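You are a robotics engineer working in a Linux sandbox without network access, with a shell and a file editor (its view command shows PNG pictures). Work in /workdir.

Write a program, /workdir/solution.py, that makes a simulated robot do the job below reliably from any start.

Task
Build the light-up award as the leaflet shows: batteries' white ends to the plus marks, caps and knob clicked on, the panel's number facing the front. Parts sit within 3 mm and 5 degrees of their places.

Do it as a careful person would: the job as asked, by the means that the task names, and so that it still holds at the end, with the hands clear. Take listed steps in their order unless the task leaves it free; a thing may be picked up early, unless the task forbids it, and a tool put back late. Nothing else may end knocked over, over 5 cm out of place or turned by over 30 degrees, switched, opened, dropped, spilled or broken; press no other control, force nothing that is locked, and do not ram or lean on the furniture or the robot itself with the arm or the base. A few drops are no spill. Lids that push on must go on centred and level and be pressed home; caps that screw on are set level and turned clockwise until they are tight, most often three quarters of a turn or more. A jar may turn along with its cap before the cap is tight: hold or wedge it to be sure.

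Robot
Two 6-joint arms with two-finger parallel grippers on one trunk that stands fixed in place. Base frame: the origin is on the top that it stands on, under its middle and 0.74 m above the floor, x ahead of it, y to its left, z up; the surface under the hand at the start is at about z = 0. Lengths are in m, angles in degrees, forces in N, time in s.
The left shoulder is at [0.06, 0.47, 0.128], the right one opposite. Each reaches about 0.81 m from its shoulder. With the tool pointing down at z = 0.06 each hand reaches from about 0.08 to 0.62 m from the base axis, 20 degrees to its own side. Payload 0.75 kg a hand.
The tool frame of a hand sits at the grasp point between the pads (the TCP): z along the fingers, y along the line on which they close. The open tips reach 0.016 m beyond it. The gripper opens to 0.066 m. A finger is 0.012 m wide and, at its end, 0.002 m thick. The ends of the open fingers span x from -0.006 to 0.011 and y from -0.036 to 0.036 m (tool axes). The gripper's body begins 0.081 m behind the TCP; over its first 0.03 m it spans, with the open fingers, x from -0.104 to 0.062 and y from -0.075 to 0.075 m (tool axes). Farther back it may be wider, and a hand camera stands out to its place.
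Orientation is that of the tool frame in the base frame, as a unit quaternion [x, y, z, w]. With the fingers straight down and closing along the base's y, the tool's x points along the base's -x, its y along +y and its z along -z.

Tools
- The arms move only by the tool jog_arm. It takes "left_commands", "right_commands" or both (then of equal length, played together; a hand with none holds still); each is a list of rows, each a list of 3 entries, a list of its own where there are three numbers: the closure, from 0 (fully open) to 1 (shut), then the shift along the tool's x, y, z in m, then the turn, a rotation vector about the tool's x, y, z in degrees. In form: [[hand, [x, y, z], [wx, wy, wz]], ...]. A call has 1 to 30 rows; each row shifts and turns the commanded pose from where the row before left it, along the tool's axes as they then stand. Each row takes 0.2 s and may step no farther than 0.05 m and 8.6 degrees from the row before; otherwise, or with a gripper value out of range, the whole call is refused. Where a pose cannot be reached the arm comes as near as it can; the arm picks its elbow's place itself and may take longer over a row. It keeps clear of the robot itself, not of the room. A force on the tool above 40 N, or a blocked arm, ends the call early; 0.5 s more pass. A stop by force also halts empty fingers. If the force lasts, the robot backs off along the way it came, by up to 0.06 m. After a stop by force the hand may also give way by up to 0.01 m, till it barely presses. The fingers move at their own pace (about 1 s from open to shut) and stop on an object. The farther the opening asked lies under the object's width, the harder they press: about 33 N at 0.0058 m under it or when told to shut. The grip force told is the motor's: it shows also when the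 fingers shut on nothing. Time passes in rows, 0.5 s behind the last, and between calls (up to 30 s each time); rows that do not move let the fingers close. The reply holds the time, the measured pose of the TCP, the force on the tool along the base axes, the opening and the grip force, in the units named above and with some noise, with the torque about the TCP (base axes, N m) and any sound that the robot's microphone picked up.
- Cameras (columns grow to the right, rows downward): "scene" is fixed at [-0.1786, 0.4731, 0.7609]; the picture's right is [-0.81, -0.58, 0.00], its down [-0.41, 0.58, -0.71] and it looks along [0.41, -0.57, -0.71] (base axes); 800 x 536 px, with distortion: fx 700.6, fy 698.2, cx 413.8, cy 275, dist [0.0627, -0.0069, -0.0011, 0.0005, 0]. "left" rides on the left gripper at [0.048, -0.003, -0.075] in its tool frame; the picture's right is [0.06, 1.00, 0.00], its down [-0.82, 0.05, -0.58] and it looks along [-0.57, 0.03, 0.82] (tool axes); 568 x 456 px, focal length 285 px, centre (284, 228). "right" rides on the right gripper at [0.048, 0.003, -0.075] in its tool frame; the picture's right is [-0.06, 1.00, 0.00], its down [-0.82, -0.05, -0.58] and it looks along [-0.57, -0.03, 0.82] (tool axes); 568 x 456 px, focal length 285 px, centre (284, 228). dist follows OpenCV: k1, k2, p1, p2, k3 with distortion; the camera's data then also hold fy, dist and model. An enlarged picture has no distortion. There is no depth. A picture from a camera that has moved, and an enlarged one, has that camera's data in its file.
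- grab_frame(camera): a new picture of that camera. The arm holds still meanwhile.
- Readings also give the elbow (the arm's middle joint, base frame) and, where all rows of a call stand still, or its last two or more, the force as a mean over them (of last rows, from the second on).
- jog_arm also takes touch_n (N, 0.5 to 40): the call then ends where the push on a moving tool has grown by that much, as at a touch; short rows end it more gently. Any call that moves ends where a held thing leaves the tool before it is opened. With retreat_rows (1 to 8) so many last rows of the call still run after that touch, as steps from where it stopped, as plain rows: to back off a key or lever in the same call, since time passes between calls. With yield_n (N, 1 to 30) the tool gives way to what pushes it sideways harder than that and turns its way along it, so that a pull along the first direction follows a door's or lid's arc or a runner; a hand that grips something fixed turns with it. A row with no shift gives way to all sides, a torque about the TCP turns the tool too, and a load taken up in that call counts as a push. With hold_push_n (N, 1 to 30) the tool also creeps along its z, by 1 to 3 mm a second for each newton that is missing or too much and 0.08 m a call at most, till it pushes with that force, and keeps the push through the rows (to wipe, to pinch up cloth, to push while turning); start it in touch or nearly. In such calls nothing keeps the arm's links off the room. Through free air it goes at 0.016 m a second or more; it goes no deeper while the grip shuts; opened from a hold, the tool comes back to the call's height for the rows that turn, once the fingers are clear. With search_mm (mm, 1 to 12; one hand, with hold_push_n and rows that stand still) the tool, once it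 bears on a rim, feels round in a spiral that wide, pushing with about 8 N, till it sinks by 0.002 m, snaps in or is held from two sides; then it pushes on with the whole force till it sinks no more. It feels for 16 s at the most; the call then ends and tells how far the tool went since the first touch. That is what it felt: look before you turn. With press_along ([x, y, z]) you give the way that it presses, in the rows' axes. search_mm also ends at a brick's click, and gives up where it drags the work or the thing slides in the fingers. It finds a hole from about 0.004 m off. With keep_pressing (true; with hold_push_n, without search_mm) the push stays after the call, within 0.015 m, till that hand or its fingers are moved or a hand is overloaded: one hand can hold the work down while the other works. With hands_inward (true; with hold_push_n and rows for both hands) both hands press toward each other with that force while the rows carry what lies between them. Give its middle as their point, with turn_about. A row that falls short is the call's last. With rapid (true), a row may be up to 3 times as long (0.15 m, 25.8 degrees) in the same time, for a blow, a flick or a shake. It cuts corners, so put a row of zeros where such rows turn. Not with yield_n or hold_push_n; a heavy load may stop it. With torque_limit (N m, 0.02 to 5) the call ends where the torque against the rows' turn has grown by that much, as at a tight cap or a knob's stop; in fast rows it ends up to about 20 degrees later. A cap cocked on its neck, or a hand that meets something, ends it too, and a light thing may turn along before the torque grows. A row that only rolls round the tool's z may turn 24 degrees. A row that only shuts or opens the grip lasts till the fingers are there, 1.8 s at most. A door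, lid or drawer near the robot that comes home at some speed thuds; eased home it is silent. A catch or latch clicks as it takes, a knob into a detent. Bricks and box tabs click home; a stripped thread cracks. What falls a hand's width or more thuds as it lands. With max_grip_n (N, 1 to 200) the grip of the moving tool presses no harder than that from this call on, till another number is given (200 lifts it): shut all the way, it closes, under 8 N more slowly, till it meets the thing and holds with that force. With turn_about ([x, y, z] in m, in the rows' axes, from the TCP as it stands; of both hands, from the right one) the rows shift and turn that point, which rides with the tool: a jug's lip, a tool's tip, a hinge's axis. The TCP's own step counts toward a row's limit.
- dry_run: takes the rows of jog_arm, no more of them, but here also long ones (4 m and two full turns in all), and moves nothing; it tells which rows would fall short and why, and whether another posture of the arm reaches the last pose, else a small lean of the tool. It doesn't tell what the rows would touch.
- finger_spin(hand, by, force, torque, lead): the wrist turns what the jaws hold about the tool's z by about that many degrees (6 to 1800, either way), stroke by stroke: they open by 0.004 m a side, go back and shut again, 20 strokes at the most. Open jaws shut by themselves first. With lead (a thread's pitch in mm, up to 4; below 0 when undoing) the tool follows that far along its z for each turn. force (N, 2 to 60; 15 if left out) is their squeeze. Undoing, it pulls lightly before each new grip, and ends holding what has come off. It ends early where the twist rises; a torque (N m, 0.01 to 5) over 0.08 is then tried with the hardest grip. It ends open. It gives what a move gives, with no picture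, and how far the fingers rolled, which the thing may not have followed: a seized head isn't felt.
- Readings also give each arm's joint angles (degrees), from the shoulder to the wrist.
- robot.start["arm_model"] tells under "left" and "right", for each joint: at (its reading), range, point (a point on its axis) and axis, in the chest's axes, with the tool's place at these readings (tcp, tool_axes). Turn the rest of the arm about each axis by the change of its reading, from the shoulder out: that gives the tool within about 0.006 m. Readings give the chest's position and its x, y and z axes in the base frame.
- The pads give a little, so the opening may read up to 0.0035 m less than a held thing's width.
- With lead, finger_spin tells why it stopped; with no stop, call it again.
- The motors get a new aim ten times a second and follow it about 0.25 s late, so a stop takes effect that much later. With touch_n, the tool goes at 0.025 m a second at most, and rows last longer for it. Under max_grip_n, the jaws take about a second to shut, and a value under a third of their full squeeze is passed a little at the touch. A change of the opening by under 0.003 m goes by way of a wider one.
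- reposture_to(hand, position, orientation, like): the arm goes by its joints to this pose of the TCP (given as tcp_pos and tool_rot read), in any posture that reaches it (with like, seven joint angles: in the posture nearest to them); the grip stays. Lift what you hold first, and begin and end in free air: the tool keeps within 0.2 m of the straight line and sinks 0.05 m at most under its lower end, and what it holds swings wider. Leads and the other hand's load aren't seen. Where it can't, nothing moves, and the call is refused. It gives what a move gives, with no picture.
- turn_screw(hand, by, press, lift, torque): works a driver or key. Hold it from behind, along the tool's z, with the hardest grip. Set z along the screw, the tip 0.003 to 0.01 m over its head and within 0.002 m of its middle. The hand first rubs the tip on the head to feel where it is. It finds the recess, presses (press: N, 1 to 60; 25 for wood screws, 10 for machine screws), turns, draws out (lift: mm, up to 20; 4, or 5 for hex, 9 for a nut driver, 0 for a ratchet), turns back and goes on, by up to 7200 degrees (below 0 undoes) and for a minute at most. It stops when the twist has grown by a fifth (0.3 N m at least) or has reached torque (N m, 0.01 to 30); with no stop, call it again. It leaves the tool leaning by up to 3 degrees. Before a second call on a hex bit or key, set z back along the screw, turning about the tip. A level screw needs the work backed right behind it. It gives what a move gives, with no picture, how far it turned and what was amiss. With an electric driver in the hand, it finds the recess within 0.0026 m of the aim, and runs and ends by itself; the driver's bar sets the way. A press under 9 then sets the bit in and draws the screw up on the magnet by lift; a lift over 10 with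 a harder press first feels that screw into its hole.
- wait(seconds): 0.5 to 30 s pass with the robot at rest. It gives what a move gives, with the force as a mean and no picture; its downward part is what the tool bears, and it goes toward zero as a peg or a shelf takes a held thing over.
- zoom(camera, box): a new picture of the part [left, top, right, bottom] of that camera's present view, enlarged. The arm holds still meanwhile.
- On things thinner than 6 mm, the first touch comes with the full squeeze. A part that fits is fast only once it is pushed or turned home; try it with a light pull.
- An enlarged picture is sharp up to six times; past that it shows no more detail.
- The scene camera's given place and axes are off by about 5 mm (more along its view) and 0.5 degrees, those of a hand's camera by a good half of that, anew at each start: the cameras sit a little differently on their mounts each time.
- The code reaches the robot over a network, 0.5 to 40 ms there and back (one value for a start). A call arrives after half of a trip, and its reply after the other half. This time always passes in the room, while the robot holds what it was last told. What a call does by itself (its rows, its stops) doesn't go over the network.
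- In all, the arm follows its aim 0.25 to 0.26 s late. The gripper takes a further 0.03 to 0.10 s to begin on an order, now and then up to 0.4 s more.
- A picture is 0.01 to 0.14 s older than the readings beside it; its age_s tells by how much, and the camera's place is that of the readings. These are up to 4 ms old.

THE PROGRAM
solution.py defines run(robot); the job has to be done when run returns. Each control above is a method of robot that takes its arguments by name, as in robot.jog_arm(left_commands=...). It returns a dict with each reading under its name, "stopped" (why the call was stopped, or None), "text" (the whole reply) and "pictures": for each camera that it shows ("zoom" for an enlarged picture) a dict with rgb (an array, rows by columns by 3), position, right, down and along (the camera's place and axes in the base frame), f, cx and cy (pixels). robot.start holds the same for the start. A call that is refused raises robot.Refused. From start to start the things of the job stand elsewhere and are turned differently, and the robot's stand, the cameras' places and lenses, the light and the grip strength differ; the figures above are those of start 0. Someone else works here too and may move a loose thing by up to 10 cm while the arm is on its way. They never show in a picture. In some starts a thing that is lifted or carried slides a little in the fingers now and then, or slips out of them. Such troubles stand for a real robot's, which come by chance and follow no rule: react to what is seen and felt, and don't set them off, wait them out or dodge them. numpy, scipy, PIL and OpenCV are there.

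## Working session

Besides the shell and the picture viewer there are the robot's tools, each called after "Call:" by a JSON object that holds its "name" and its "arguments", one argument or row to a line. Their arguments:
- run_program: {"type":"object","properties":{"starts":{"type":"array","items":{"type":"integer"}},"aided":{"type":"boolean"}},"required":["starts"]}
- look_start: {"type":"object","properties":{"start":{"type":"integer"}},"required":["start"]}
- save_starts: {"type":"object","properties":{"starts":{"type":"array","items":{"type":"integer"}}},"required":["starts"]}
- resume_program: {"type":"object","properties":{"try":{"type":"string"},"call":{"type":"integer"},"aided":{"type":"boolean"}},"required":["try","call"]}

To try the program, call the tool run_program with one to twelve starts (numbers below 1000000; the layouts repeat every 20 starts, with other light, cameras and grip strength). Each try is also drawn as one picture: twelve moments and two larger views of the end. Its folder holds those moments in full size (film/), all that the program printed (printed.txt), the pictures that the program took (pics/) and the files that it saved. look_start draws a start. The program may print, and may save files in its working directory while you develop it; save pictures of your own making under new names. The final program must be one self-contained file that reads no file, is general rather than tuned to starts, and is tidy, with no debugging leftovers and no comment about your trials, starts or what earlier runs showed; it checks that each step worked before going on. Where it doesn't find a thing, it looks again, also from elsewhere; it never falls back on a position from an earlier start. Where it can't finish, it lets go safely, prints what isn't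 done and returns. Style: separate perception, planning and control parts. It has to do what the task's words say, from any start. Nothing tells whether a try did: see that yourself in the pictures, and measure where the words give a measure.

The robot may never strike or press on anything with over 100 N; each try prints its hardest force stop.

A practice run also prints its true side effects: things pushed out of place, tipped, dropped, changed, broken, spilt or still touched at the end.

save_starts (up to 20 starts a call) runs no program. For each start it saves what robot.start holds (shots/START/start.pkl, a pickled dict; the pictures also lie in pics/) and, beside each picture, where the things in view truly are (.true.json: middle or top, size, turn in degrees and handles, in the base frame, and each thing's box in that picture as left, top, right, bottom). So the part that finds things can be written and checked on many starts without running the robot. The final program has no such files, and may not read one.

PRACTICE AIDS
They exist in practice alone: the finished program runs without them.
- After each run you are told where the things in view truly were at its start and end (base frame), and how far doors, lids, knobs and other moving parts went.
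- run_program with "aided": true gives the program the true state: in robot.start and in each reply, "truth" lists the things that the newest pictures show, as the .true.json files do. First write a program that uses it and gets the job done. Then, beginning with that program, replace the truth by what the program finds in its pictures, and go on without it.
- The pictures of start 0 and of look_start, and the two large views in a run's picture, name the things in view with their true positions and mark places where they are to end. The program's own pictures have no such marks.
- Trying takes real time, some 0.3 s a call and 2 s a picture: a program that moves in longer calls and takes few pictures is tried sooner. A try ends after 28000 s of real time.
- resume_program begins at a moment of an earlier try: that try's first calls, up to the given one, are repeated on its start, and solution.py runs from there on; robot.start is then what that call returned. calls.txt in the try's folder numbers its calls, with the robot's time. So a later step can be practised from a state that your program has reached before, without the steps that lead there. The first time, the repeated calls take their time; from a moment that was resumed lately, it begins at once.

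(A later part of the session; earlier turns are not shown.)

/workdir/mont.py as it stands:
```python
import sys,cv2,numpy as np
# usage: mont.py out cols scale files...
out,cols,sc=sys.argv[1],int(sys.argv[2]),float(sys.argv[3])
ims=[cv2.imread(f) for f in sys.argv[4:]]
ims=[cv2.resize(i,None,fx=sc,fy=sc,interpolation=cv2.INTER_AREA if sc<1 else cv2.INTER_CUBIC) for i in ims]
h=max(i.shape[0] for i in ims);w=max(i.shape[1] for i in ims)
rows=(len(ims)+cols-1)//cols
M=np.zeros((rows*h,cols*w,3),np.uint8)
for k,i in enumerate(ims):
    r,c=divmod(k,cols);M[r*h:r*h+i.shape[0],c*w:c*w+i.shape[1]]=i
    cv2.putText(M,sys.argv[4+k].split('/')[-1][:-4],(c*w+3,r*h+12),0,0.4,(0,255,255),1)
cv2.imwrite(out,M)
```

Call:
{"name": "run_program", "arguments": {
  "starts": [0]
}}

```text
start 0: the program ran to its end; ended at 38 s after 53 calls; force stops 0; side effects: none; picture: runs/003_start0/film.png
truly, at the start (base frame, m): led bar middle [0.349, -0.019, 0.023], turned -111.0 degrees; slotted cover middle [0.308, -0.314, 0.033], turned 93.0 degrees; engraved panel middle [0.392, 0.25, 0.082], turned -90.0 degrees; teal battery middle [0.351, 0.218, 0.022], turned -109.0 degrees; teal battery middle [0.253, 0.266, 0.022], turned 111.0 degrees; dome cap middle [0.199, -0.165, 0.022], turned 152.0 degrees; dome cap middle [0.192, -0.24, 0.022], turned -90.0 degrees; dimmer knob middle [0.206, -0.292, 0.023], turned -56.0 degrees; light base middle [0.257, 0.0, 0.038], turned -90.0 degrees; light kit board middle [0.277, 0.0, 0.019], turned -90.0 degrees; light-up award leaflet middle [0.569, -0.022, 0.133], turned -92.0 degrees
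truly, at the end (base frame, m): led bar middle [0.349, -0.019, 0.023], turned -111.0 degrees; slotted cover middle [0.308, -0.314, 0.033], turned 93.0 degrees; engraved panel middle [0.392, 0.25, 0.082], turned -90.0 degrees; teal battery middle [0.351, 0.218, 0.022], turned -109.0 degrees; teal battery middle [0.253, 0.266, 0.022], turned 111.0 degrees; dome cap middle [0.199, -0.165, 0.022], turned 152.0 degrees; dome cap middle [0.192, -0.24, 0.022], turned -90.0 degrees; dimmer knob middle [0.206, -0.292, 0.023], turned -56.0 degrees; light base middle [0.257, 0.0, 0.038], turned -90.0 degrees; light kit board middle [0.277, 0.0, 0.019], turned -90.0 degrees; light-up award leaflet middle [0.569, -0.022, 0.133], turned -92.0 degrees
57.3, 0.0, 89.3, 64.7] 0.0661 None []
z+2 0.4 30.6 [0.2805, -0.0043, 0.1223] [-1.95  0.8  -0.11] [2.5, 6.7, 0.8] [64.7, 35.6, 0.0, 57.3, 0.0, 89.2, 64.7] 0.0661 None []
z+2 1.1 31.3 [0.2807, -0.0036, 0.1204] [-1.72  0.69 -0.11] [4.4, 9.9, 1.5] [64.7, 35.6, 0.0, 57.7, 0.0, 88.6, 64.7] 0.0661 None []
z+2 0.4 32.0 [0.2806, -0.0036, 0.1184] [-1.72  0.69 -0.11] [5.3, 9.9, 2.9] [64.7, 35.6, 0.0, 58.1, 0.0, 88.2, 64.7] 0.0661 None []
z+2 0.4 32.7 [0.281, -0.0029, 0.1186] [-1.49  0.57 -0.11] [3.7, 10.5, 2.8] [64.7, 35.6, 0.0, 58.1, 0.0, 87.9, 64.7] 0.0661 None []
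z+2 0.4 33.5 [0.2807, -0.0037, 0.1155] [-1.6   0.69 -0.11] [4.8, 9.5, 2.1] [64.7, 35.5, 0.0, 58.7, 0.0, 87.5, 64.7] 0.0661 None []
z+2 0.4 34.2 [0.2808, -0.0035, 0.1147] [-1.49  0.57 -0.11] [4.6, 9.0, 2.7] [64.7, 35.5, 0.0, 58.9, 0.0, 87.2, 64.7] 0.0661 None []
z+2 0.4 34.9 [0.2807, -0.0038, 0.1122] [-1.49  0.69 -0.11] [1.7, 4.5, 1.3] [64.7, 35.5, 0.0, 59.4, 0.0, 86.8, 64.7] 0.0661 None []
wait 36.4 [0.2807, -0.0038, 0.1123] [-1.49  0.69 -0.11] [2.0, 4.2, 0.1] [64.7, 35.5, 0.0, 59.4, 0.0, 86.8, 64.7] 0.0661 None []
rep 37.5 [0.2514, -0.05, 0.1318] [-2.06  0.92 -0.11] [4.7, 9.6, 1.6] [65.5, 23.3, 0.0, 76.0, 0.0, 83.0, 65.5] 0.0661 None []
time: 37.5
left_tcp_pos: [0.3595, 0.2153, 0.2336]
left_tool_rot: [0.0, 1.0, 0.005, -0.002]
left_force: [-0.3, -0.5, -0.7]
left_ft_torque: [0.0, 0.02, 0.0]
left_width: 0.0661
left_gripper_force: 0.0
left_joint angles: [40.5, 7.0, 0.0, 80.2, -0.3, 93.4, 40.4]
left_elbow: [0.133, 0.4081, 0.419]
right_tcp_pos: [0.2514, -0.05, 0.1318]
right_tool_rot: [0.001, 1.0, -0.018, -0.008]
right_force: [4.7, 9.6, 1.6]
right_ft_torque: [-0.18, 0.11, -0.02]
right_width: 0.0661
right_gripper_force: 0.1
right_joint angles: [65.5, 23.3, 0.0, 76.0, 0.0, 83.0, 65.5]
right_elbow: [0.1321, -0.3121, 0.3802]
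chest position: [-0.0001, -0.0002, 0.128]
chest axes: [[1.0, 0.0, 0.0], [0.0, 1.0, 0.0], [0.0, 0.0, 1.0]]
zero 0.4 38.2 [0.251, -0.0502, 0.1315] [-2.06  0.92  0.  ] [4.3, 9.9, 1.0] [65.5, 23.3, 0.0, 76.1, 0.0, 82.9, 65.5] 0.0661 None []
dict_keys(['stopped', 'text', 'taken', 'pictures']) taken
2.84 times; it has an f, cx and cy of its own (456, 568, 3)
{'stopped': None, 'text': 'right hand would fall short: row 1 (row 1: the arm is stretched; short by 0.391 m and 0.0 degrees; no clear posture reaches the last pose from here)', 'right hand would fall short': 'row 1 (row 1: the arm is stretched; short by 0.391 m and 0.0 degrees; no clear posture reaches the last pose from here)', 'pictures': {}}
```

```bash
cd /workdir; cat runs/*start0/printed.txt; ls runs/*start0/pics | tail
```

```text
start 0.0 [0.28, -0.0766, 0.2835] [-0.57  0.34  0.  ] [0.3, -0.7, 0.0] [60.8, 22.7, 0.0, 47.6, 0.0, 110.4, 60.8] 0.0661 None ['scene', 'right', 'left']
zero 0.4 0.7 [0.28, -0.0766, 0.2835] [-0.57  0.34  0.  ] [-1.2, -1.9, -1.6] [60.8, 22.7, 0.0, 47.6, 0.0, 110.4, 60.8] 0.0661 None []
time: 0.7
left_tcp_pos: [0.3596, 0.2157, 0.2336]
left_tool_rot: [0.0, 1.0, 0.004, -0.002]
left_force: [0.0, 1.2, -0.5]
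left_mean force: [-0.16, 0.32, 0.06]
left_ft_torque: [-0.06, 0.08, -0.03]
left_width: 0.0661
left_gripper_force: 0.1
left_joint angles: [40.4, 6.9, 0.0, 80.3, -0.2, 93.4, 40.4]
left_elbow: [0.133, 0.4081, 0.419]
right_tcp_pos: [0.28, -0.0766, 0.2835]
right_tool_rot: [0.0, 1.0, -0.005, -0.003]
right_force: [-1.2, -1.9, -1.6]
right_mean force: [-0.51, -1.67, -1.17]
right_ft_torque: [0.13, -0.1, -0.01]
right_width: 0.0661
right_gripper_force: 0.0
right_joint angles: [60.8, 22.7, 0.0, 47.6, 0.0, 110.4, 60.8]
right_elbow: [0.1431, -0.3211, 0.3819]
right joints allow a turn about the tool's z of: [110.0, -230.0]
chest position: [-0.0001, -0.0002, 0.128]
chest axes: [[1.0, 0.0, 0.0], [0.0, 1.0, 0.0], [0.0, 0.0, 1.0]]
zero 0.4 1.5 [0.28, -0.0766, 0.2836] [-0.57  0.34  0.  ] [-1.1, -3.1, -1.1] [60.8, 22.7, 0.0, 47.6, 0.0, 110.4, 60.8] 0.0661 None []
down 0.8 2.8 [0.2802, -0.0018, 0.1328] [-0.23  0.    0.  ] [0.5, 2.5, 2.9] [64.8, 34.3, 0.0, 57.7, 0.0, 88.2, 64.8] 0.0661 None []
zero 0.5 3.5 [0.2801, -0.0012, 0.1316] [-0.11  0.    0.  ] [2.1, 1.5, 2.4] [64.9, 34.3, 0.0, 57.7, 0.0, 88.0, 64.8] 0.0661 None []
zero 0.6 4.6 [0.28, -0.0012, 0.1311] [-0.11  0.    0.  ] [1.6, 0.6, 2.9] [64.9, 34.4, 0.0, 57.8, 0.0, 88.0, 64.8] 0.0661 None []
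x+1 0.7 5.3 [0.28, -0.0012, 0.131] [-0.11  0.    0.  ] [0.7, 0.8, 2.5] [64.9, 34.4, 0.0, 57.8, 0.0, 88.0, 64.8] 0.0661 None []
x+1 1.2 6.1 [0.2793, -0.0015, 0.1291] [-0.23  0.    0.  ] [2.3, 3.5, 4.0] [64.9, 34.4, 0.0, 58.1, 0.0, 87.8, 64.9] 0.0661 None []
x+1 0.4 6.8 [0.2773, -0.0014, 0.1274] [-0.46  0.11  0.  ] [2.9, 3.8, 2.9] [65.1, 34.4, 0.0, 58.4, 0.0, 87.7, 65.1] 0.0661 None []
x+1 0.4 7.5 [0.2772, -0.0014, 0.1271] [-0.46  0.23  0.  ] [1.9, 4.1, 3.4] [65.1, 34.4, 0.0, 58.5, 0.0, 87.6, 65.1] 0.0661 None []
x+1 0.4 8.2 [0.2756, -0.0026, 0.1232] [-0.92  0.34  0.  ] [3.0, 6.3, 2.5] [65.3, 34.4, 0.0, 59.2, 0.0, 87.3, 65.2] 0.0661 None []
x+1 0.5 8.9 [0.2754, -0.0027, 0.1229] [-0.92  0.46  0.  ] [2.9, 5.3, 2.4] [65.3, 34.4, 0.0, 59.3, 0.0, 87.3, 65.2] 0.0661 None []
x-1 0.4 9.7 [0.2753, -0.0028, 0.1228] [-0.92  0.46  0.  ] [3.1, 5.6, 2.2] [65.3, 34.4, 0.0, 59.3, 0.0, 87.3, 65.2] 0.0661 None []
x-1 0.5 10.4 [0.2753, -0.0028, 0.1227] [-0.92  0.46  0.  ] [1.3, 3.6, 2.0] [65.3, 34.4, 0.0, 59.3, 0.0, 87.3, 65.2] 0.0661 None []
x-1 1.3 11.1 [0.2751, -0.0026, 0.1225] [-0.92  0.46  0.  ] [-0.5, -2.0, -0.6] [65.3, 34.4, 0.0, 59.3, 0.0, 87.3, 65.2] 0.0661 None []
x-1 0.4 11.8 [0.2751, -0.0026, 0.1226] [-0.92  0.46  0.  ] [-1.8, -5.4, -2.0] [65.3, 34.4, 0.0, 59.3, 0.0, 87.3, 65.2] 0.0661 None []
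x-1 0.4 12.6 [0.2757, -0.0023, 0.1236] [-0.8   0.34  0.  ] [-5.8, -8.4, -2.7] [65.2, 34.4, 0.0, 59.1, 0.0, 87.3, 65.2] 0.0661 None []
x-1 0.4 13.3 [0.2772, -0.0024, 0.1241] [-0.69  0.23  0.  ] [-4.4, -10.0, -2.9] [65.1, 34.4, 0.0, 59.0, 0.0, 87.3, 65.1] 0.0661 None []
x-1 0.5 14.0 [0.2777, -0.0019, 0.1255] [-0.46  0.23  0.  ] [-5.4, -11.0, -3.0] [65.1, 34.4, 0.0, 58.7, 0.0, 87.4, 65.0] 0.0661 None []
x-1 0.5 14.7 [0.2794, -0.0016, 0.1264] [-0.34  0.11  0.  ] [-5.5, -11.4, -2.5] [64.9, 34.5, 0.0, 58.4, 0.0, 87.5, 64.9] 0.0661 None []
y+1 0.5 15.4 [0.2795, -0.0016, 0.1265] [-0.34  0.11  0.  ] [-5.6, -11.5, -3.3] [64.9, 34.5, 0.0, 58.3, 0.0, 87.6, 64.9] 0.0661 None []
y+1 1.3 16.2 [0.2799, -0.0007, 0.1265] [-0.34  0.11 -0.11] [-5.2, -12.0, -2.6] [64.9, 34.8, 0.0, 57.9, 0.0, 87.7, 64.9] 0.0661 None []
y+1 0.4 16.9 [0.2804, 0.0002, 0.1255] [-0.34  0.11 -0.11] [-6.1, -11.7, -3.3] [64.9, 35.1, 0.0, 57.5, 0.0, 87.8, 64.9] 0.0661 None []
y+1 0.5 17.6 [0.281, 0.0013, 0.1251] [-0.34  0.11 -0.11] [-5.8, -11.4, -2.3] [64.9, 35.5, 0.0, 57.1, 0.0, 88.0, 64.9] 0.0661 None []
y+1 0.5 18.3 [0.2812, 0.0016, 0.1256] [-0.34  0.11 -0.11] [-5.8, -12.0, -3.1] [64.9, 35.5, 0.0, 56.8, 0.0, 88.1, 64.9] 0.0661 None []
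y+1 0.5 19.0 [0.2815, 0.0023, 0.1259] [-0.34  0.11 -0.11] [-5.4, -11.0, -3.0] [64.9, 35.7, 0.0, 56.5, 0.0, 88.3, 64.9] 0.0661 None []
y-1 0.4 19.8 [0.2815, 0.0024, 0.1255] [-0.46  0.23 -0.11] [-1.9, -4.4, -1.6] [64.9, 35.8, 0.0, 56.4, 0.0, 88.3, 64.9] 0.0661 None []
y-1 0.4 20.5 [0.2812, 0.0022, 0.1249] [-0.46  0.23 -0.11] [2.1, 4.6, 2.5] [64.9, 35.8, 0.0, 56.5, 0.0, 88.3, 64.9] 0.0661 None []
y-1 1.1 21.2 [0.2811, 0.0021, 0.1246] [-0.57  0.23 -0.11] [3.5, 4.6, 2.6] [64.9, 35.8, 0.0, 56.6, 0.0, 88.3, 64.9] 0.0661 None []
y-1 0.4 21.9 [0.2808, 0.0008, 0.1221] [-0.92  0.34 -0.11] [3.5, 6.9, 2.2] [64.9, 35.8, 0.0, 57.0, 0.0, 88.2, 64.9] 0.0661 None []
y-1 0.4 22.6 [0.2802, -0.0003, 0.119] [-1.15  0.46 -0.11] [2.9, 7.9, 3.6] [64.9, 35.8, 0.0, 57.7, 0.0, 87.9, 64.9] 0.0661 None []
y-1 0.5 23.4 [0.2799, -0.001, 0.1175] [-1.26  0.57 -0.11] [2.6, 8.2, 2.5] [64.9, 35.8, 0.0, 58.0, 0.0, 87.7, 64.9] 0.0661 None []
y-1 0.4 24.1 [0.28, -0.0025, 0.1146] [-1.6   0.69  0.  ] [4.6, 10.2, 2.2] [64.8, 35.8, 0.0, 58.5, 0.0, 87.4, 64.8] 0.0661 None []
y-1 0.4 24.8 [0.28, -0.0027, 0.1145] [-1.6   0.69 -0.11] [3.6, 9.6, 2.7] [64.8, 35.7, 0.0, 58.6, 0.0, 87.4, 64.8] 0.0661 None []
z-2 0.4 25.5 [0.2803, -0.0028, 0.1145] [-1.6   0.69  0.  ] [0.8, 4.0, -0.7] [64.8, 35.7, 0.0, 58.6, 0.0, 87.4, 64.8] 0.0661 None []
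z-2 1.1 26.2 [0.2802, -0.0031, 0.1147] [-1.72  0.69  0.  ] [2.1, 6.3, -0.8] [64.8, 35.7, 0.0, 58.6, 0.0, 87.5, 64.7] 0.0661 None []
z-2 0.4 27.0 [0.2798, -0.0044, 0.1151] [-2.06  0.92  0.  ] [-1.3, -2.2, -3.6] [64.7, 35.7, 0.0, 58.6, 0.0, 88.0, 64.7] 0.0661 None []
z-2 0.4 27.7 [0.28, -0.0045, 0.1173] [-2.06  0.92 -0.11] [-2.3, -2.3, -4.9] [64.7, 35.7, 0.0, 58.2, 0.0, 88.4, 64.7] 0.0661 None []
z-2 0.4 28.4 [0.2798, -0.0051, 0.1193] [-2.06  0.92 -0.11] [-1.9, -2.7, -3.7] [64.7, 35.6, 0.0, 57.8, 0.0, 88.9, 64.7] 0.0661 None []
z-2 0.4 29.1 [0.2802, -0.0046, 0.1218] [-2.06  0.92 -0.11] [-2.1, -2.9, -3.9] [64.7, 35.6, 0.0, 57.4, 0.0, 89.3, 64.7] 0.0661 None []
z+2 0.5 29.9 [0.2803, -0.0045, 0.1222] [-2.06  0.92 -0.11] [-1.4, -1.7, -3.4] [64.7, 35.6, 0.0, 57.3, 0.0, 89.3, 64.7] 0.0661 None []
z+2 0.4 30.6 [0.2805, -0.0043, 0.1223] [-1.95  0.8  -0.11] [2.5, 6.7, 0.8] [64.7, 35.6, 0.0, 57.3, 0.0, 89.2, 64.7] 0.0661 None []
z+2 1.1 31.3 [0.2807, -0.0036, 0.1204] [-1.72  0.69 -0.11] [4.4, 9.9, 1.5] [64.7, 35.6, 0.0, 57.7, 0.0, 88.6, 64.7] 0.0661 None []
z+2 0.4 32.0 [0.2806, -0.0036, 0.1184] [-1.72  0.69 -0.11] [5.3, 9.9, 2.9] [64.7, 35.6, 0.0, 58.1, 0.0, 88.2, 64.7] 0.0661 None []
z+2 0.4 32.7 [0.281, -0.0029, 0.1186] [-1.49  0.57 -0.11] [3.7, 10.5, 2.8] [64.7, 35.6, 0.0, 58.1, 0.0, 87.9, 64.7] 0.0661 None []
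z+2 0.4 33.5 [0.2807, -0.0037, 0.1155] [-1.6   0.69 -0.11] [4.8, 9.5, 2.1] [64.7, 35.5, 0.0, 58.7, 0.0, 87.5, 64.7] 0.0661 None []
z+2 0.4 34.2 [0.2808, -0.0035, 0.1147] [-1.49  0.57 -0.11] [4.6, 9.0, 2.7] [64.7, 35.5, 0.0, 58.9, 0.0, 87.2, 64.7] 0.0661 None []
z+2 0.4 34.9 [0.2807, -0.0038, 0.1122] [-1.49  0.69 -0.11] [1.7, 4.5, 1.3] [64.7, 35.5, 0.0, 59.4, 0.0, 86.8, 64.7] 0.0661 None []
wait 36.4 [0.2807, -0.0038, 0.1123] [-1.49  0.69 -0.11] [2.0, 4.2, 0.1] [64.7, 35.5, 0.0, 59.4, 0.0, 86.8, 64.7] 0.0661 None []
rep 37.5 [0.2514, -0.05, 0.1318] [-2.06  0.92 -0.11] [4.7, 9.6, 1.6] [65.5, 23.3, 0.0, 76.0, 0.0, 83.0, 65.5] 0.0661 None []
time: 37.5
left_tcp_pos: [0.3595, 0.2153, 0.2336]
left_tool_rot: [0.0, 1.0, 0.005, -0.002]
left_force: [-0.3, -0.5, -0.7]
left_ft_torque: [0.0, 0.02, 0.0]
left_width: 0.0661
left_gripper_force: 0.0
left_joint angles: [40.5, 7.0, 0.0, 80.2, -0.3, 93.4, 40.4]
left_elbow: [0.133, 0.4081, 0.419]
right_tcp_pos: [0.2514, -0.05, 0.1318]
right_tool_rot: [0.001, 1.0, -0.018, -0.008]
right_force: [4.7, 9.6, 1.6]
right_ft_torque: [-0.18, 0.11, -0.02]
right_width: 0.0661
right_gripper_force: 0.1
right_joint angles: [65.5, 23.3, 0.0, 76.0, 0.0, 83.0, 65.5]
right_elbow: [0.1321, -0.3121, 0.3802]
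chest position: [-0.0001, -0.0002, 0.128]
chest axes: [[1.0, 0.0, 0.0], [0.0, 1.0, 0.0], [0.0, 0.0, 1.0]]
zero 0.4 38.2 [0.251, -0.0502, 0.1315] [-2.06  0.92  0.  ] [4.3, 9.9, 1.0] [65.5, 23.3, 0.0, 76.1, 0.0, 82.9, 65.5] 0.0661 None []
dict_keys(['stopped', 'text', 'taken', 'pictures']) taken
2.84 times; it has an f, cx and cy of its own (456, 568, 3)
{'stopped': None, 'text': 'right hand would fall short: row 1 (row 1: the arm is stretched; short by 0.391 m and 0.0 degrees; no clear posture reaches the last pose from here)', 'right hand would fall short': 'row 1 (row 1: the arm is stretched; short by 0.391 m and 0.0 degrees; no clear posture reaches the last pose from here)', 'pictures': {}}
000_left.json
000_left.png
000_right.json
000_right.png
000_scene.json
000_scene.png
058_right.json
058_right.png
059_zoom.json
059_zoom.png
```

```bash
mkdir -p /workdir/dev && cd /workdir/dev; cat > kin0.py <<'E'
import numpy as np
from scipy.spatial.transform import Rotation as Rot
def rx(a): c,s=np.cos(a),np.sin(a); return np.array([[1,0,0],[0,c,-s],[0,s,c]])
def ry(a): c,s=np.cos(a),np.sin(a); return np.array([[c,0,s],[0,1,0],[-s,0,c]])
def rz(a): c,s=np.cos(a),np.sin(a); return np.array([[c,-s,0],[s,c,0],[0,0,1]])
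SG={'right':np.array([1,1,1,1,1,1.]),'left':np.array([-1,1,1,-1,1,-1.])}
SH={'right':np.array([.06,-.47,.128]),'left':np.array([.06,.47,.128])}
U=np.array([0.05955,0,0.3]);LF=0.3;LT=0.1997
def fk(h,q):
    q=np.radians(q)*SG[h]
    R=rz(q[0])@ry(q[1]);p=SH[h]+R@U
    R=R@ry(q[2]);p=p+R[:,2]*LF
    R=R@rz(q[3])@ry(q[4])@rz(q[5]);p=p+R[:,2]*LT
    return p,R
def ik(h,p,R):
    w=p-R[:,2]*LT-SH[h]
    q0=np.arctan2(w[1],w[0]);r=np.hypot(w[0],w[1]);d=np.linalg.norm(w);L=np.linalg.norm(U);o=np.arctan2(U[0],U[2])
    e=np.arccos(np.clip((d*d-L*L-LF*LF)/(2*L*LF),-1,1))
    a=np.arctan2(r,w[2])-np.arctan2(LF*np.sin(e),L+LF*np.cos(e))
    q1=a-o;q2=e+o
    W=(rz(q0)@ry(q1+q2)).T@R
    q4=np.arccos(W[2,2]);q3=np.arctan2(W[1,2],W[0,2]);q5=np.arctan2(W[2,1],-W[2,0])
    return np.degrees([q0,q1,q2,q3,q4,q5])*SG[h]
def q6(a): return np.array(a)[[0,1,3,4,5,6]]
E
python3 - <<'E'
from kin0 import *
import pickle,re
for s in range(0,20,3):
    d=pickle.load(open(f'../shots/{s}/start.pkl','rb'))
    for h in ('left','right'):
        m=d['arm_model'][h];p,R=fk(h,q6(m['at']))
        print(s,h,np.round((p-[0,0,.128]-m['tcp'])*1e3,2),np.abs(R.T-np.array(m['tool_axes'])).max().round(4),d[h+'_tcp_pos'],m['point'][1],d['chest position'])
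np.set_printoptions(precision=2,suppress=True,linewidth=200)
p=np.array([0.28,-0.0766,0.2835]);R=Rot.from_quat([0,1,-0.005,-0.003]).as_matrix()
st={'zero':[0,0,0],'down':[0,0.076,0.16],'x+1':[.001,0,0],'x-1':[-.001,0,0],'y+1':[0,.001,0],'y-1':[0,-.001,0],'z+2':[0,0,.002],'z-2':[0,0,-.002]}
for l in open('../runs/003_start0/printed.txt'):
    t=l.split(' ')[0]
    if t=='rep': p=np.array([.25,-.05,.15]);R=ry(np.pi)
    elif t not in st: continue
    else: p=p+R@st[t]
    L=re.findall(r'\[[^\]]*\]',l);q=q6(eval(L[3]));qc=ik('right',p,R)
    print(t,qc,q-qc,(np.array(eval(L[0]))-p)*1e3,L[2])
E
```

```text
0 left [-0.15  0.01  0.  ] 0.0009 [0.3594, 0.2154, 0.2336] [0.06, 0.47, 0.0] [-0.0001, -0.0002, 0.128]
0 right [-0.08  0.06  0.01] 0.0008 [0.28, -0.0766, 0.2835] [0.06, -0.47, 0.0] [-0.0001, -0.0002, 0.128]
3 left [-0.08  0.03 -0.01] 0.0009 [0.2957, 0.1949, 0.2581] [0.06, 0.47, 0.0] [0.0, -0.0, 0.1281]
3 right [-0.13 -0.02  0.07] 0.0009 [0.2815, -0.0689, 0.258] [0.06, -0.47, 0.0] [0.0, -0.0, 0.1281]
6 left [-0.06 -0.02 -0.05] 0.0009 [0.3259, 0.139, 0.2323] [0.06, 0.47, 0.0] [-0.0001, 0.0, 0.1278]
6 right [-0.01  0.02  0.03] 0.0008 [0.3372, -0.109, 0.263] [0.06, -0.47, 0.0] [-0.0001, 0.0, 0.1278]
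9 left [-0.13  0.04 -0.02] 0.0009 [0.353, 0.3762, 0.2343] [0.06, 0.47, 0.0] [0.0001, -0.0002, 0.1281]
9 right [-0.11 -0.01  0.01] 0.0009 [0.3959, -0.47, 0.2049] [0.06, -0.47, 0.0] [0.0001, -0.0002, 0.1281]
12 left [-0.12 -0.03 -0.07] 0.0009 [0.3425, 0.3263, 0.2681] [0.06, 0.47, 0.0] [-0.0, -0.0, 0.128]
12 right [-0.1  -0.04 -0.05] 0.001 [0.3958, -0.47, 0.205] [0.06, -0.47, 0.0] [-0.0, -0.0, 0.128]
15 left [-0.13  0.01  0.02] 0.0009 [0.3625, 0.2093, 0.2328] [0.06, 0.47, 0.0] [0.0001, 0.0003, 0.1281]
15 right [-0.06 -0.02  0.02] 0.0009 [0.2858, -0.0491, 0.2661] [0.06, -0.47, 0.0] [0.0001, 0.0003, 0.1281]
18 left [-0.1  0.   0. ] 0.0008 [0.28, 0.0755, 0.2699] [0.06, 0.47, 0.0] [-0.0001, -0.0001, 0.128]
18 right [-0.11 -0.01  0.06] 0.0008 [0.3115, -0.1686, 0.2321] [0.06, -0.47, 0.0] [-0.0001, -0.0001, 0.128]
zero [ 60.78  22.7   47.54   0.02 110.43  60.78] [ 0.02 -0.    0.06 -0.02 -0.03  0.02] [0. 0. 0.] [-1.2, -1.9, -1.6]
zero [ 60.78  22.7   47.54   0.02 110.43  60.78] [ 0.02 -0.    0.06 -0.02 -0.03  0.02] [0.  0.  0.1] [-1.1, -3.1, -1.1]
down [64.88 34.62 58.94  0.07 87.11 64.88] [-0.08 -0.32 -1.24 -0.07  1.09 -0.08] [ 1.16  0.4  10.05] [0.5, 2.5, 2.9]
zero [64.88 34.62 58.94  0.07 87.11 64.88] [ 0.02 -0.32 -1.24 -0.07  0.89 -0.08] [1.06 1.   8.85] [2.1, 1.5, 2.4]
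zero [64.88 34.62 58.94  0.07 87.11 64.88] [ 0.02 -0.22 -1.14 -0.07  0.89 -0.08] [0.96 1.   8.35] [1.6, 0.6, 2.9]
x+1 [64.98 34.51 59.13  0.07 87.03 64.98] [-0.08 -0.11 -1.33 -0.07  0.97 -0.18] [1.96 1.   8.24] [0.7, 0.8, 2.5]
x+1 [65.08 34.4  59.31  0.07 86.95 65.08] [-0.18 -0.   -1.21 -0.07  0.85 -0.18] [2.26 0.7  6.34] [2.3, 3.5, 4.0]
x+1 [65.18 34.3  59.49  0.07 86.88 65.18] [-0.08  0.1  -1.09 -0.07  0.82 -0.08] [1.26 0.8  4.63] [2.9, 3.8, 2.9]
x+1 [65.28 34.19 59.67  0.07 86.8  65.28] [-0.18  0.21 -1.17 -0.07  0.8  -0.18] [2.16 0.8  4.33] [1.9, 4.1, 3.4]
x+1 [65.39 34.09 59.85  0.07 86.73 65.38] [-0.09  0.31 -0.65 -0.07  0.57 -0.18] [ 1.56 -0.4   0.42] [3.0, 6.3, 2.5]
x+1 [65.49 33.99 60.03  0.08 86.65 65.48] [-0.19  0.41 -0.73 -0.08  0.65 -0.28] [ 2.36 -0.5   0.11] [2.9, 5.3, 2.4]
x-1 [65.39 34.09 59.85  0.07 86.73 65.38] [-0.09  0.31 -0.55 -0.07  0.57 -0.18] [ 1.26 -0.6   0.02] [3.1, 5.6, 2.2]
x-1 [65.28 34.19 59.67  0.07 86.8  65.28] [ 0.02  0.21 -0.37 -0.07  0.5  -0.08] [ 0.26 -0.6  -0.07] [1.3, 3.6, 2.0]
x-1 [65.18 34.3  59.49  0.07 86.88 65.18] [ 0.12  0.1  -0.19 -0.07  0.42  0.02] [-0.94 -0.4  -0.27] [-0.5, -2.0, -0.6]
x-1 [65.08 34.4  59.31  0.07 86.95 65.08] [ 0.22 -0.   -0.01 -0.07  0.35  0.12] [-1.94 -0.4  -0.16] [-1.8, -5.4, -2.0]
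x-1 [64.98 34.51 59.13  0.07 87.03 64.98] [ 0.22 -0.11 -0.03 -0.07  0.27  0.22] [-2.34 -0.1   0.84] [-5.8, -8.4, -2.7]
x-1 [64.88 34.62 58.94  0.07 87.11 64.88] [ 0.22 -0.22  0.06 -0.07  0.19  0.22] [-1.84 -0.2   1.35] [-4.4, -10.0, -2.9]
x-1 [64.78 34.72 58.76  0.07 87.18 64.78] [ 0.32 -0.32 -0.06 -0.07  0.22  0.22] [-2.34  0.3   2.76] [-5.4, -11.0, -3.0]
x-1 [64.68 34.83 58.57  0.07 87.26 64.68] [ 0.22 -0.33 -0.17 -0.07  0.24  0.22] [-1.64  0.6   3.66] [-5.5, -11.4, -2.5]
y+1 [64.73 35.06 58.17  0.07 87.43 64.73] [ 0.17 -0.56  0.13 -0.07  0.17  0.17] [-1.54 -0.4   3.77] [-5.6, -11.5, -3.3]
y+1 [64.78 35.3  57.77  0.07 87.6  64.77] [ 0.12 -0.5   0.13 -0.07  0.1   0.13] [-1.14 -0.5   3.78] [-5.2, -12.0, -2.6]
y+1 [64.82 35.53 57.36  0.07 87.77 64.82] [ 0.08 -0.43  0.14 -0.07  0.03  0.08] [-0.64 -0.6   2.79] [-6.1, -11.7, -3.3]
y+1 [64.87 35.77 56.95  0.07 87.95 64.87] [ 0.03 -0.27  0.15 -0.07  0.05  0.03] [-0.04 -0.5   2.4 ] [-5.8, -11.4, -2.3]
y+1 [64.92 36.   56.54  0.07 88.12 64.91] [-0.02 -0.5   0.26 -0.07 -0.02 -0.01] [ 0.16 -1.2   2.91] [-5.8, -12.0, -3.1]
y+1 [64.96 36.24 56.12  0.07 88.3  64.96] [-0.06 -0.54  0.38 -0.07  0.   -0.06] [ 0.46 -1.5   3.22] [-5.4, -11.0, -3.0]
y-1 [64.92 36.   56.54  0.07 88.12 64.91] [-0.02 -0.2  -0.14 -0.07  0.18 -0.01] [ 0.46 -0.4   2.81] [-1.9, -4.4, -1.6]
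y-1 [64.87 35.77 56.95  0.07 87.95 64.87] [ 0.03  0.03 -0.45 -0.07  0.35  0.03] [0.16 0.4  2.2 ] [2.1, 4.6, 2.5]
y-1 [64.82 35.53 57.36  0.07 87.77 64.82] [ 0.08  0.27 -0.76 -0.07  0.53  0.08] [0.06 1.3  1.89] [3.5, 4.6, 2.6]
y-1 [64.78 35.3  57.77  0.07 87.6  64.77] [ 0.12  0.5  -0.77 -0.07  0.6   0.13] [-0.24  1.   -0.62] [3.5, 6.9, 2.2]
y-1 [64.73 35.06 58.17  0.07 87.43 64.73] [ 0.17  0.74 -0.47 -0.07  0.47  0.17] [-0.84  0.9  -3.73] [2.9, 7.9, 3.6]
y-1 [64.68 34.83 58.57  0.07 87.26 64.68] [ 0.22  0.97 -0.57 -0.07  0.44  0.22] [-1.14  1.2  -5.24] [2.6, 8.2, 2.5]
y-1 [64.64 34.6  58.97  0.07 87.1  64.63] [ 0.16  1.2  -0.47 -0.07  0.3   0.17] [-1.04  0.7  -8.15] [4.6, 10.2, 2.2]
y-1 [64.59 34.38 59.36  0.06 86.93 64.59] [ 0.21  1.32 -0.76 -0.06  0.47  0.21] [-1.04  1.5  -8.26] [3.6, 9.6, 2.7]
z-2 [64.59 34.35 59.02  0.06 87.3  64.59] [ 0.21  1.35 -0.42 -0.06  0.1   0.21] [ -0.75   1.38 -10.26] [0.8, 4.0, -0.7]
z-2 [64.59 34.33 58.68  0.06 87.66 64.59] [ 0.21  1.37 -0.08 -0.06 -0.16  0.11] [ -0.86   1.06 -12.06] [2.1, 6.3, -0.8]
z-2 [64.59 34.31 58.33  0.06 88.03 64.59] [ 0.11  1.39  0.27 -0.06 -0.03  0.11] [ -1.27  -0.26 -13.66] [-1.3, -2.2, -3.6]
z-2 [64.59 34.29 57.97  0.06 88.4  64.59] [ 0.11  1.41  0.23 -0.06 -0.    0.11] [ -1.09  -0.38 -13.46] [-2.3, -2.3, -4.9]
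z-2 [64.59 34.28 57.61  0.06 88.77 64.59] [ 0.11  1.32  0.19 -0.06  0.13  0.11] [ -1.3   -1.   -13.46] [-1.9, -2.7, -3.7]
z-2 [64.59 34.27 57.25  0.06 89.15 64.59] [ 0.11  1.33  0.15 -0.06  0.15  0.11] [ -0.91  -0.52 -12.96] [-2.1, -2.9, -3.9]
z+2 [64.59 34.28 57.61  0.06 88.77 64.59] [ 0.11  1.32 -0.31 -0.06  0.53  0.11] [ -0.8   -0.4  -10.56] [-1.4, -1.7, -3.4]
z+2 [64.59 34.29 57.97  0.06 88.4  64.59] [ 0.11  1.31 -0.67 -0.06  0.8   0.11] [-0.59 -0.18 -8.46] [2.5, 6.7, 0.8]
z+2 [64.59 34.31 58.33  0.06 88.03 64.59] [ 0.11  1.29 -0.63 -0.06  0.57  0.11] [-0.37  0.54 -8.36] [4.4, 9.9, 1.5]
z+2 [64.59 34.33 58.68  0.06 87.66 64.59] [ 0.11  1.27 -0.58 -0.06  0.54  0.11] [-0.46  0.56 -8.36] [5.3, 9.9, 2.9]
z+2 [64.59 34.35 59.02  0.06 87.3  64.59] [ 0.11  1.25 -0.92 -0.06  0.6   0.11] [-0.05  1.28 -6.16] [3.7, 10.5, 2.8]
z+2 [64.59 34.38 59.36  0.06 86.93 64.59] [ 0.11  1.12 -0.66 -0.06  0.57  0.11] [-0.34  0.5  -7.26] [4.8, 9.5, 2.1]
z+2 [64.59 34.4  59.69  0.06 86.57 64.58] [ 0.11  1.1  -0.79 -0.06  0.63  0.12] [-0.23  0.72 -6.06] [4.6, 9.0, 2.7]
z+2 [64.59 34.44 60.02  0.06 86.21 64.58] [ 0.11  1.06 -0.62 -0.06  0.59  0.12] [-0.31  0.44 -6.56] [1.7, 4.5, 1.3]
rep [65.66 21.03 76.04 -0.   82.93 65.66] [-0.16  2.27 -0.04  0.    0.07 -0.16] [  1.4   0.  -18.2] [4.7, 9.6, 1.6]
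zero [65.66 21.03 76.04 -0.   82.93 65.66] [-0.16  2.27  0.06  0.   -0.03 -0.16] [  1.   -0.2 -18.5] [4.3, 9.9, 1.0]
```

```bash
cd /workdir/dev; cat > probe_lib.py <<'E'
import pickle,cv2,time
class A:
    def __init__(s,robot,h):
        s.r=robot;s.h=h;s.last=robot.start;s.p=np.array(robot.start[h+'_tcp_pos']);s.R=Rot.from_quat(robot.start[h+'_tool_rot']).as_matrix();s.g=0;s.log=[]
    def go(s,p,R,g=None,step=0.04,ang=8,tail=1,**k):
        if g is not None: s.g=g
        p=np.array(p,float);rv=Rot.from_matrix(s.R.T@R).as_rotvec(degrees=True)
        n=int(max(1,np.ceil(np.linalg.norm(p-s.p)/step),np.ceil(np.linalg.norm(rv)/ang)))
        rows=[];d=(p-s.p)/n
        for i in range(n):
            rows.append([s.g,(s.R.T@d).tolist(),(rv/n).tolist()]);s.p=s.p+d;s.R=s.R@Rot.from_rotvec(rv/n,degrees=True).as_matrix()
        rows+=[[s.g,[0,0,0],[0,0,0]]]*tail
        for i in range(0,len(rows),30):
            s.last=s.r.jog_arm(**{s.h+'_commands':rows[i:i+30]},**k)
            if s.last['stopped']: print('STOP',s.last['stopped'])
        return s.last
    def rec(s,tag,box=None,full=True):
        e=dict(tag=tag,h=s.h,cp=s.p.copy(),cR=s.R.copy(),read={k:v for k,v in s.last.items() if k not in('pictures','text')})
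        if full: e['pic']=s.r.grab_frame(camera=s.h)['pictures'][s.h]
        if box is not None: e['zoom']=s.r.zoom(camera=s.h,box=box)['pictures']['zoom']
        s.log.append(e);return e
def proj(P,X):
    d=np.atleast_2d(X)-P['position'];z=d@P['along']
    return np.stack([P['cx']+P['f']*(d@P['right'])/z,P['cy']+P['f']*(d@P['down'])/z],1)
def boxof(P,X,m=1.3):
    u=proj(P,X);c=(u.min(0)+u.max(0))/2;h=(u.max(0)-u.min(0))/2*m;H,W=P['rgb'].shape[:2]
    return [int(max(0,c[0]-h[0])),int(max(0,c[1]-h[1])),int(min(W,c[0]+h[0])),int(min(H,c[1]+h[1]))]
def corners(c,sz): return np.array([[c[0]+a*sz[0]/2,c[1]+b*sz[1]/2,c[2]+d*sz[2]/2] for a in(-1,1) for b in(-1,1) for d in(-1,1)])
D=ry(np.pi)
r_=np.radians
E
cat > p1.py <<'E'
def run(robot):
    B=np.array([0.257,0,0.04]);S=robot.start['pictures']['scene']
    L,R=A(robot,'left'),A(robot,'right');rng=np.random.default_rng(1)
    L.go([0.33,0.40,0.28],D);R.go([0.33,-0.4,0.28],D)
    sz=[robot.zoom(camera='scene',box=boxof(S,corners(B,[.11,.2,.05]),1.1))['pictures']['zoom']]
    for a,sg in((R,-1),(L,1)):
        for k in range(16):
            yaw=[0,0,0,0,30,-30,60,-60,90,-90,0,0,0,0,-sg*140,0][k]
            tilt=[0,0,20,-10,0,10,0,10,0,0,0,15,30,0,0,0][k]
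            Rm=rz(r_(yaw))@ry(r_(tilt))@D
            if k in(10,11): Rm=rx(r_([15,-15][k-10]))@Rm
            dist=[.22,.15,.2,.2,.17,.17,.17,.17,.17,.17,.17,.17,.17,.13,.17,.22][k]
            cam=Rm@[0.048,0,-0.075];look=Rm@[-np.sin(r_(10)),0,np.cos(r_(10))]
            p=B-look*dist-cam
            a.go(p,Rm,tail=2)
            e=a.rec(k)
            e['zoom']=robot.zoom(camera=a.h,box=boxof(e['pic'],corners(B,[.11,.2,.04]),1.1))['pictures']['zoom']
        a.go([0.33,sg*0.3,0.28],D);a.go([0.33,sg*0.40,0.28],D)
    pickle.dump((L.log+R.log,sz),open('log.pkl','wb'))
E
cat kin0.py probe_lib.py p1.py > ../solution.py
```

```text
(no output)
```

Call:
{"name": "run_program", "arguments": {
  "starts": [3,5]
}}

```text
start 3: the program ran to its end; ended at 82 s after 103 calls; force stops 0; side effects: none; picture: runs/004_start3/film.png
truly, at the start (base frame, m): led bar middle [0.365, 0.065, 0.023], turned 83.0 degrees; slotted cover middle [0.338, -0.319, 0.033], turned 30.0 degrees; engraved panel middle [0.392, 0.25, 0.082], turned -90.0 degrees; teal battery middle [0.134, -0.048, 0.022], turned -6.0 degrees; teal battery middle [0.175, 0.259, 0.022], turned 68.0 degrees; dome cap middle [0.174, -0.09, 0.022], turned 68.0 degrees; dome cap middle [0.192, -0.24, 0.022], turned -90.0 degrees; dimmer knob middle [0.192, -0.31, 0.023], turned -90.0 degrees; light base middle [0.257, 0.0, 0.038], turned -90.0 degrees; light kit board middle [0.277, 0.0, 0.019], turned -90.0 degrees; light-up award leaflet middle [0.558, 0.0, 0.133], turned -90.0 degrees
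truly, at the end (base frame, m): led bar middle [0.365, 0.065, 0.023], turned 83.0 degrees; slotted cover middle [0.338, -0.319, 0.033], turned 30.0 degrees; engraved panel middle [0.392, 0.25, 0.082], turned -90.0 degrees; teal battery middle [0.134, -0.048, 0.022], turned -6.0 degrees; teal battery middle [0.175, 0.259, 0.022], turned 68.0 degrees; dome cap middle [0.174, -0.09, 0.022], turned 68.0 degrees; dome cap middle [0.192, -0.24, 0.022], turned -90.0 degrees; light base middle [0.257, 0.0, 0.038], turned -90.0 degrees; light kit board middle [0.277, 0.0, 0.019], turned -90.0 degrees; light-up award leaflet middle [0.558, 0.0, 0.133], turned -90.0 degrees

start 5: the program ran to its end; ended at 83 s after 103 calls; force stops 0; side effects: none; picture: runs/004_start5/film.png
truly, at the start (base frame, m): led bar middle [0.188, 0.309, 0.023], turned 6.0 degrees; slotted cover middle [0.368, -0.271, 0.034], turned 57.0 degrees; engraved panel middle [0.392, 0.25, 0.082], turned -90.0 degrees; teal battery middle [0.212, -0.131, 0.022], turned 162.0 degrees; teal battery middle [0.182, 0.112, 0.022], turned 98.0 degrees; dome cap middle [0.192, -0.18, 0.022], turned -90.0 degrees; dome cap middle [0.204, -0.226, 0.022], turned -99.0 degrees; dimmer knob middle [0.208, -0.263, 0.023], turned 81.0 degrees
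truly, at the end (base frame, m): led bar middle [0.188, 0.309, 0.023], turned 6.0 degrees; slotted cover middle [0.368, -0.271, 0.034], turned 57.0 degrees; engraved panel middle [0.392, 0.25, 0.082], turned -90.0 degrees; teal battery middle [0.212, -0.131, 0.022], turned 162.0 degrees; teal battery middle [0.182, 0.112, 0.022], turned 98.0 degrees; dome cap middle [0.192, -0.18, 0.022], turned -90.0 degrees; dome cap middle [0.204, -0.226, 0.022], turned -99.0 degrees; dimmer knob middle [0.208, -0.263, 0.023], turned 81.0 degrees; light base middle [0.257, 0.0, 0.038], turned -90.0 degrees; light kit board middle [0.277, 0.0, 0.019], turned -90.0 degrees; light-up award leaflet middle [0.572, 0.0, 0.133], turned -90.0 degrees
```

```bash
cd /workdir; ls runs/004*; ls runs/004*/pics | grep png | tr '\n' ' '
```

```text
runs/004_start3:
calls.txt
film
film.png
log.pkl
pics
printed.txt
solution.py

runs/004_start5:
calls.txt
film
film.png
log.pkl
pics
printed.txt
solution.py
000_left.png 000_right.png 000_scene.png 003_zoom.png 006_right.png 007_zoom.png 009_right.png 010_zoom.png 012_right.png 013_zoom.png 015_right.png 016_zoom.png 019_right.png 020_zoom.png 022_right.png 023_zoom.png 026_right.png 027_zoom.png 029_right.png 030_zoom.png 033_right.png 034_zoom.png 036_right.png 037_zoom.png 040_right.png 041_zoom.png 043_right.png 044_zoom.png 046_right.png 047_zoom.png 049_right.png 050_zoom.png 052_right.png 053_zoom.png 056_right.png 057_zoom.png 061_left.png 062_zoom.png 064_left.png 065_zoom.png 068_left.png 069_zoom.png 071_left.png 072_zoom.png 074_left.png 075_zoom.png 078_left.png 079_zoom.png 081_left.png 082_zoom.png 085_left.png 086_zoom.png 088_left.png 089_zoom.png 092_left.png 093_zoom.png 095_left.png 096_zoom.png 098_left.png 099_zoom.png 101_left.png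 102_zoom.png 104_left.png 105_zoom.png 108_left.png 109_zoom.png 111_left.png 112_zoom.png 000_left.png 000_right.png 000_scene.png 003_zoom.png 006_right.png 007_zoom.png 009_right.png 010_zoom.png 012_right.png 013_zoom.png 015_right.png 016_zoom.png 019_right.png 020_zoom.png 022_right.png 023_zoom.png 026_right.png 027_zoom.png 029_right.png 030_zoom.png 033_right.png 034_zoom.png 036_right.png 037_zoom.png 040_right.png 041_zoom.png 043_right.png 044_zoom.png 046_right.png 047_zoom.png 049_right.png 050_zoom.png 053_right.png 054_zoom.png 056_right.png 057_zoom.png 062_left.png 063_zoom.png 065_left.png 066_zoom.png 068_left.png 069_zoom.png 071_left.png 072_zoom.png 075_left.png 076_zoom.png 078_left.png 079_zoom.png 082_left.png 083_zoom.png 085_left.png 086_zoom.png 089_left.png 090_zoom.png 092_left.png 093_zoom.png 095_left.png 096_zoom.png 098_left.png 099_zoom.png 101_left.png 102_zoom.png 105_left.png 106_zoom.png 108_left.png 109_zoom.png 112_left.png 113_zoom.png 
```

```bash
cd /workdir; P=runs/004_start3/pics; python3 mont.py a.png 3 1 $P/006_right.png $P/007_zoom.png $P/009_right.png $P/010_zoom.png $P/033_right.png $P/034_zoom.png
```

```text
(no output)
```

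View /workdir/a.png

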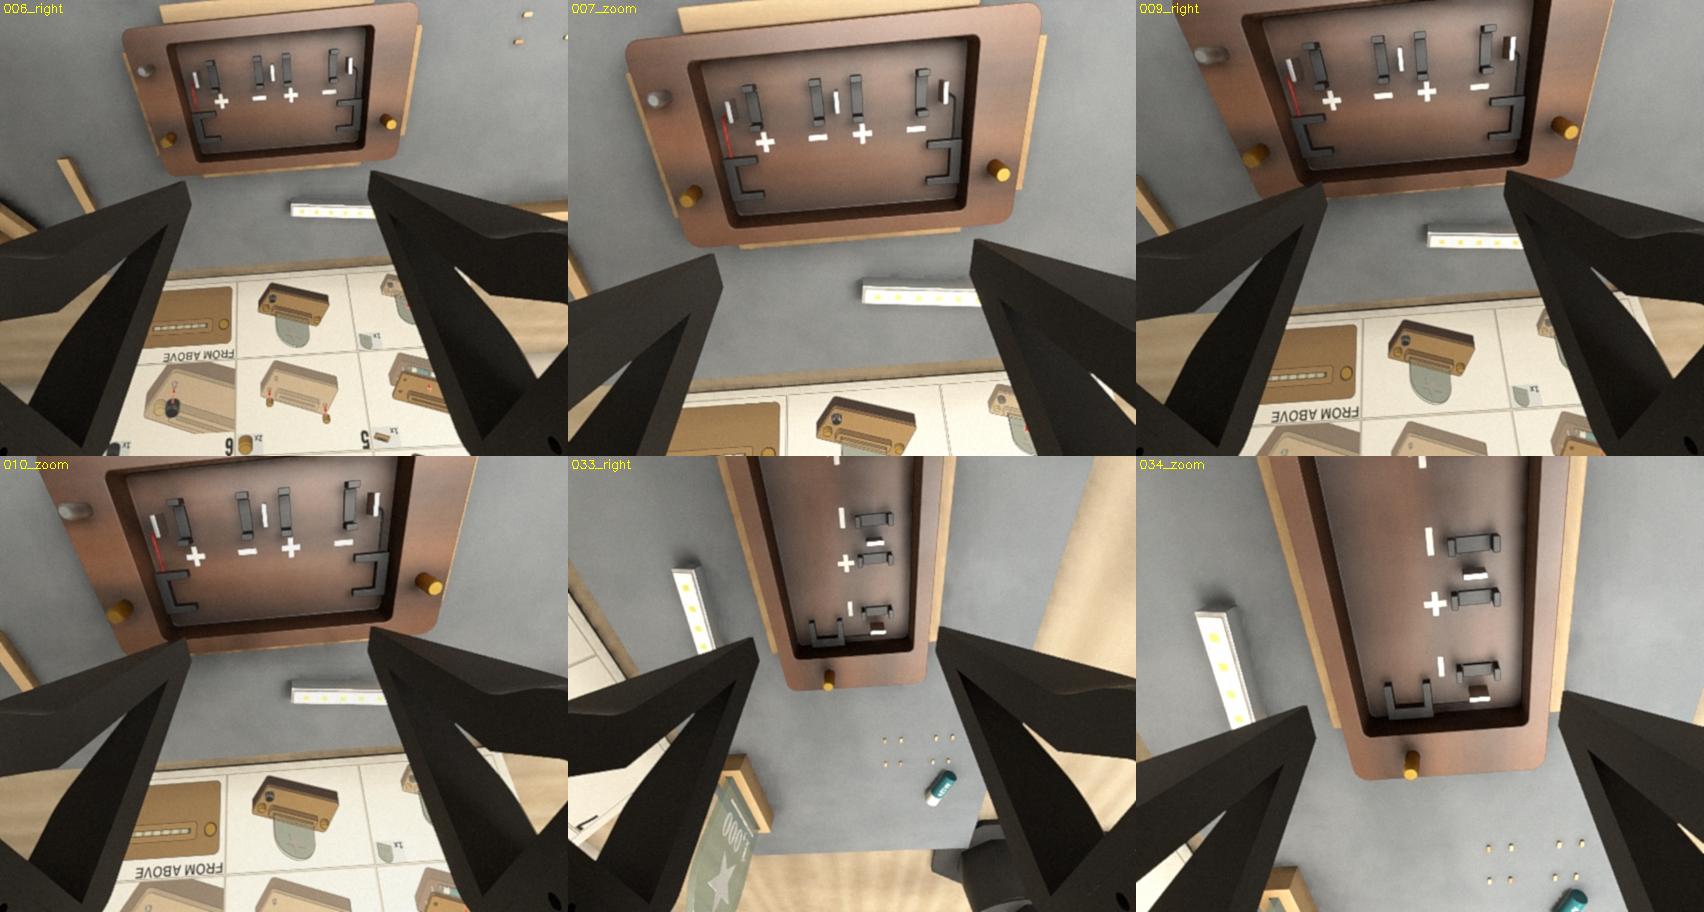

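```bash
cd /workdir/dev; cat > rect.py <<'E'
import cv2,numpy as np,json
def load(f):
    P=json.load(open(f[:-4]+'.json'));P={k:np.array(v) if isinstance(v,list) else v for k,v in P.items()};P['rgb']=cv2.imread(f)[...,::-1].copy();return P
def proj(P,X):
    d=np.atleast_2d(X)-P['position'];z=d@P['along']
    return np.stack([P['cx']+P['f']*(d@P['right'])/z,P['cy']+P['f']*(d@P['down'])/z],-1)
def back(P,u,z):
    u=np.atleast_2d(u).astype(float);d=P['along']+np.outer((u[:,0]-P['cx'])/P['f'],P['right'])+np.outer((u[:,1]-P['cy'])/P['f'],P['down'])
    return P['position']+d*((z-P['position'][2])/d[:,2])[:,None]
E
python3 - <<'E'
from rect import *
np.set_printoptions(precision=1,suppress=True,linewidth=200)
P=load('../runs/002_start13/pics/011_zoom.png');B=np.array([.307,.1,.015])
cv2.imwrite('../a.png',cv2.resize(P['rgb'][...,::-1],None,fx=2,fy=2,interpolation=cv2.INTER_CUBIC)[40:1076,200:1420])
E
```

```text
(no output)
```

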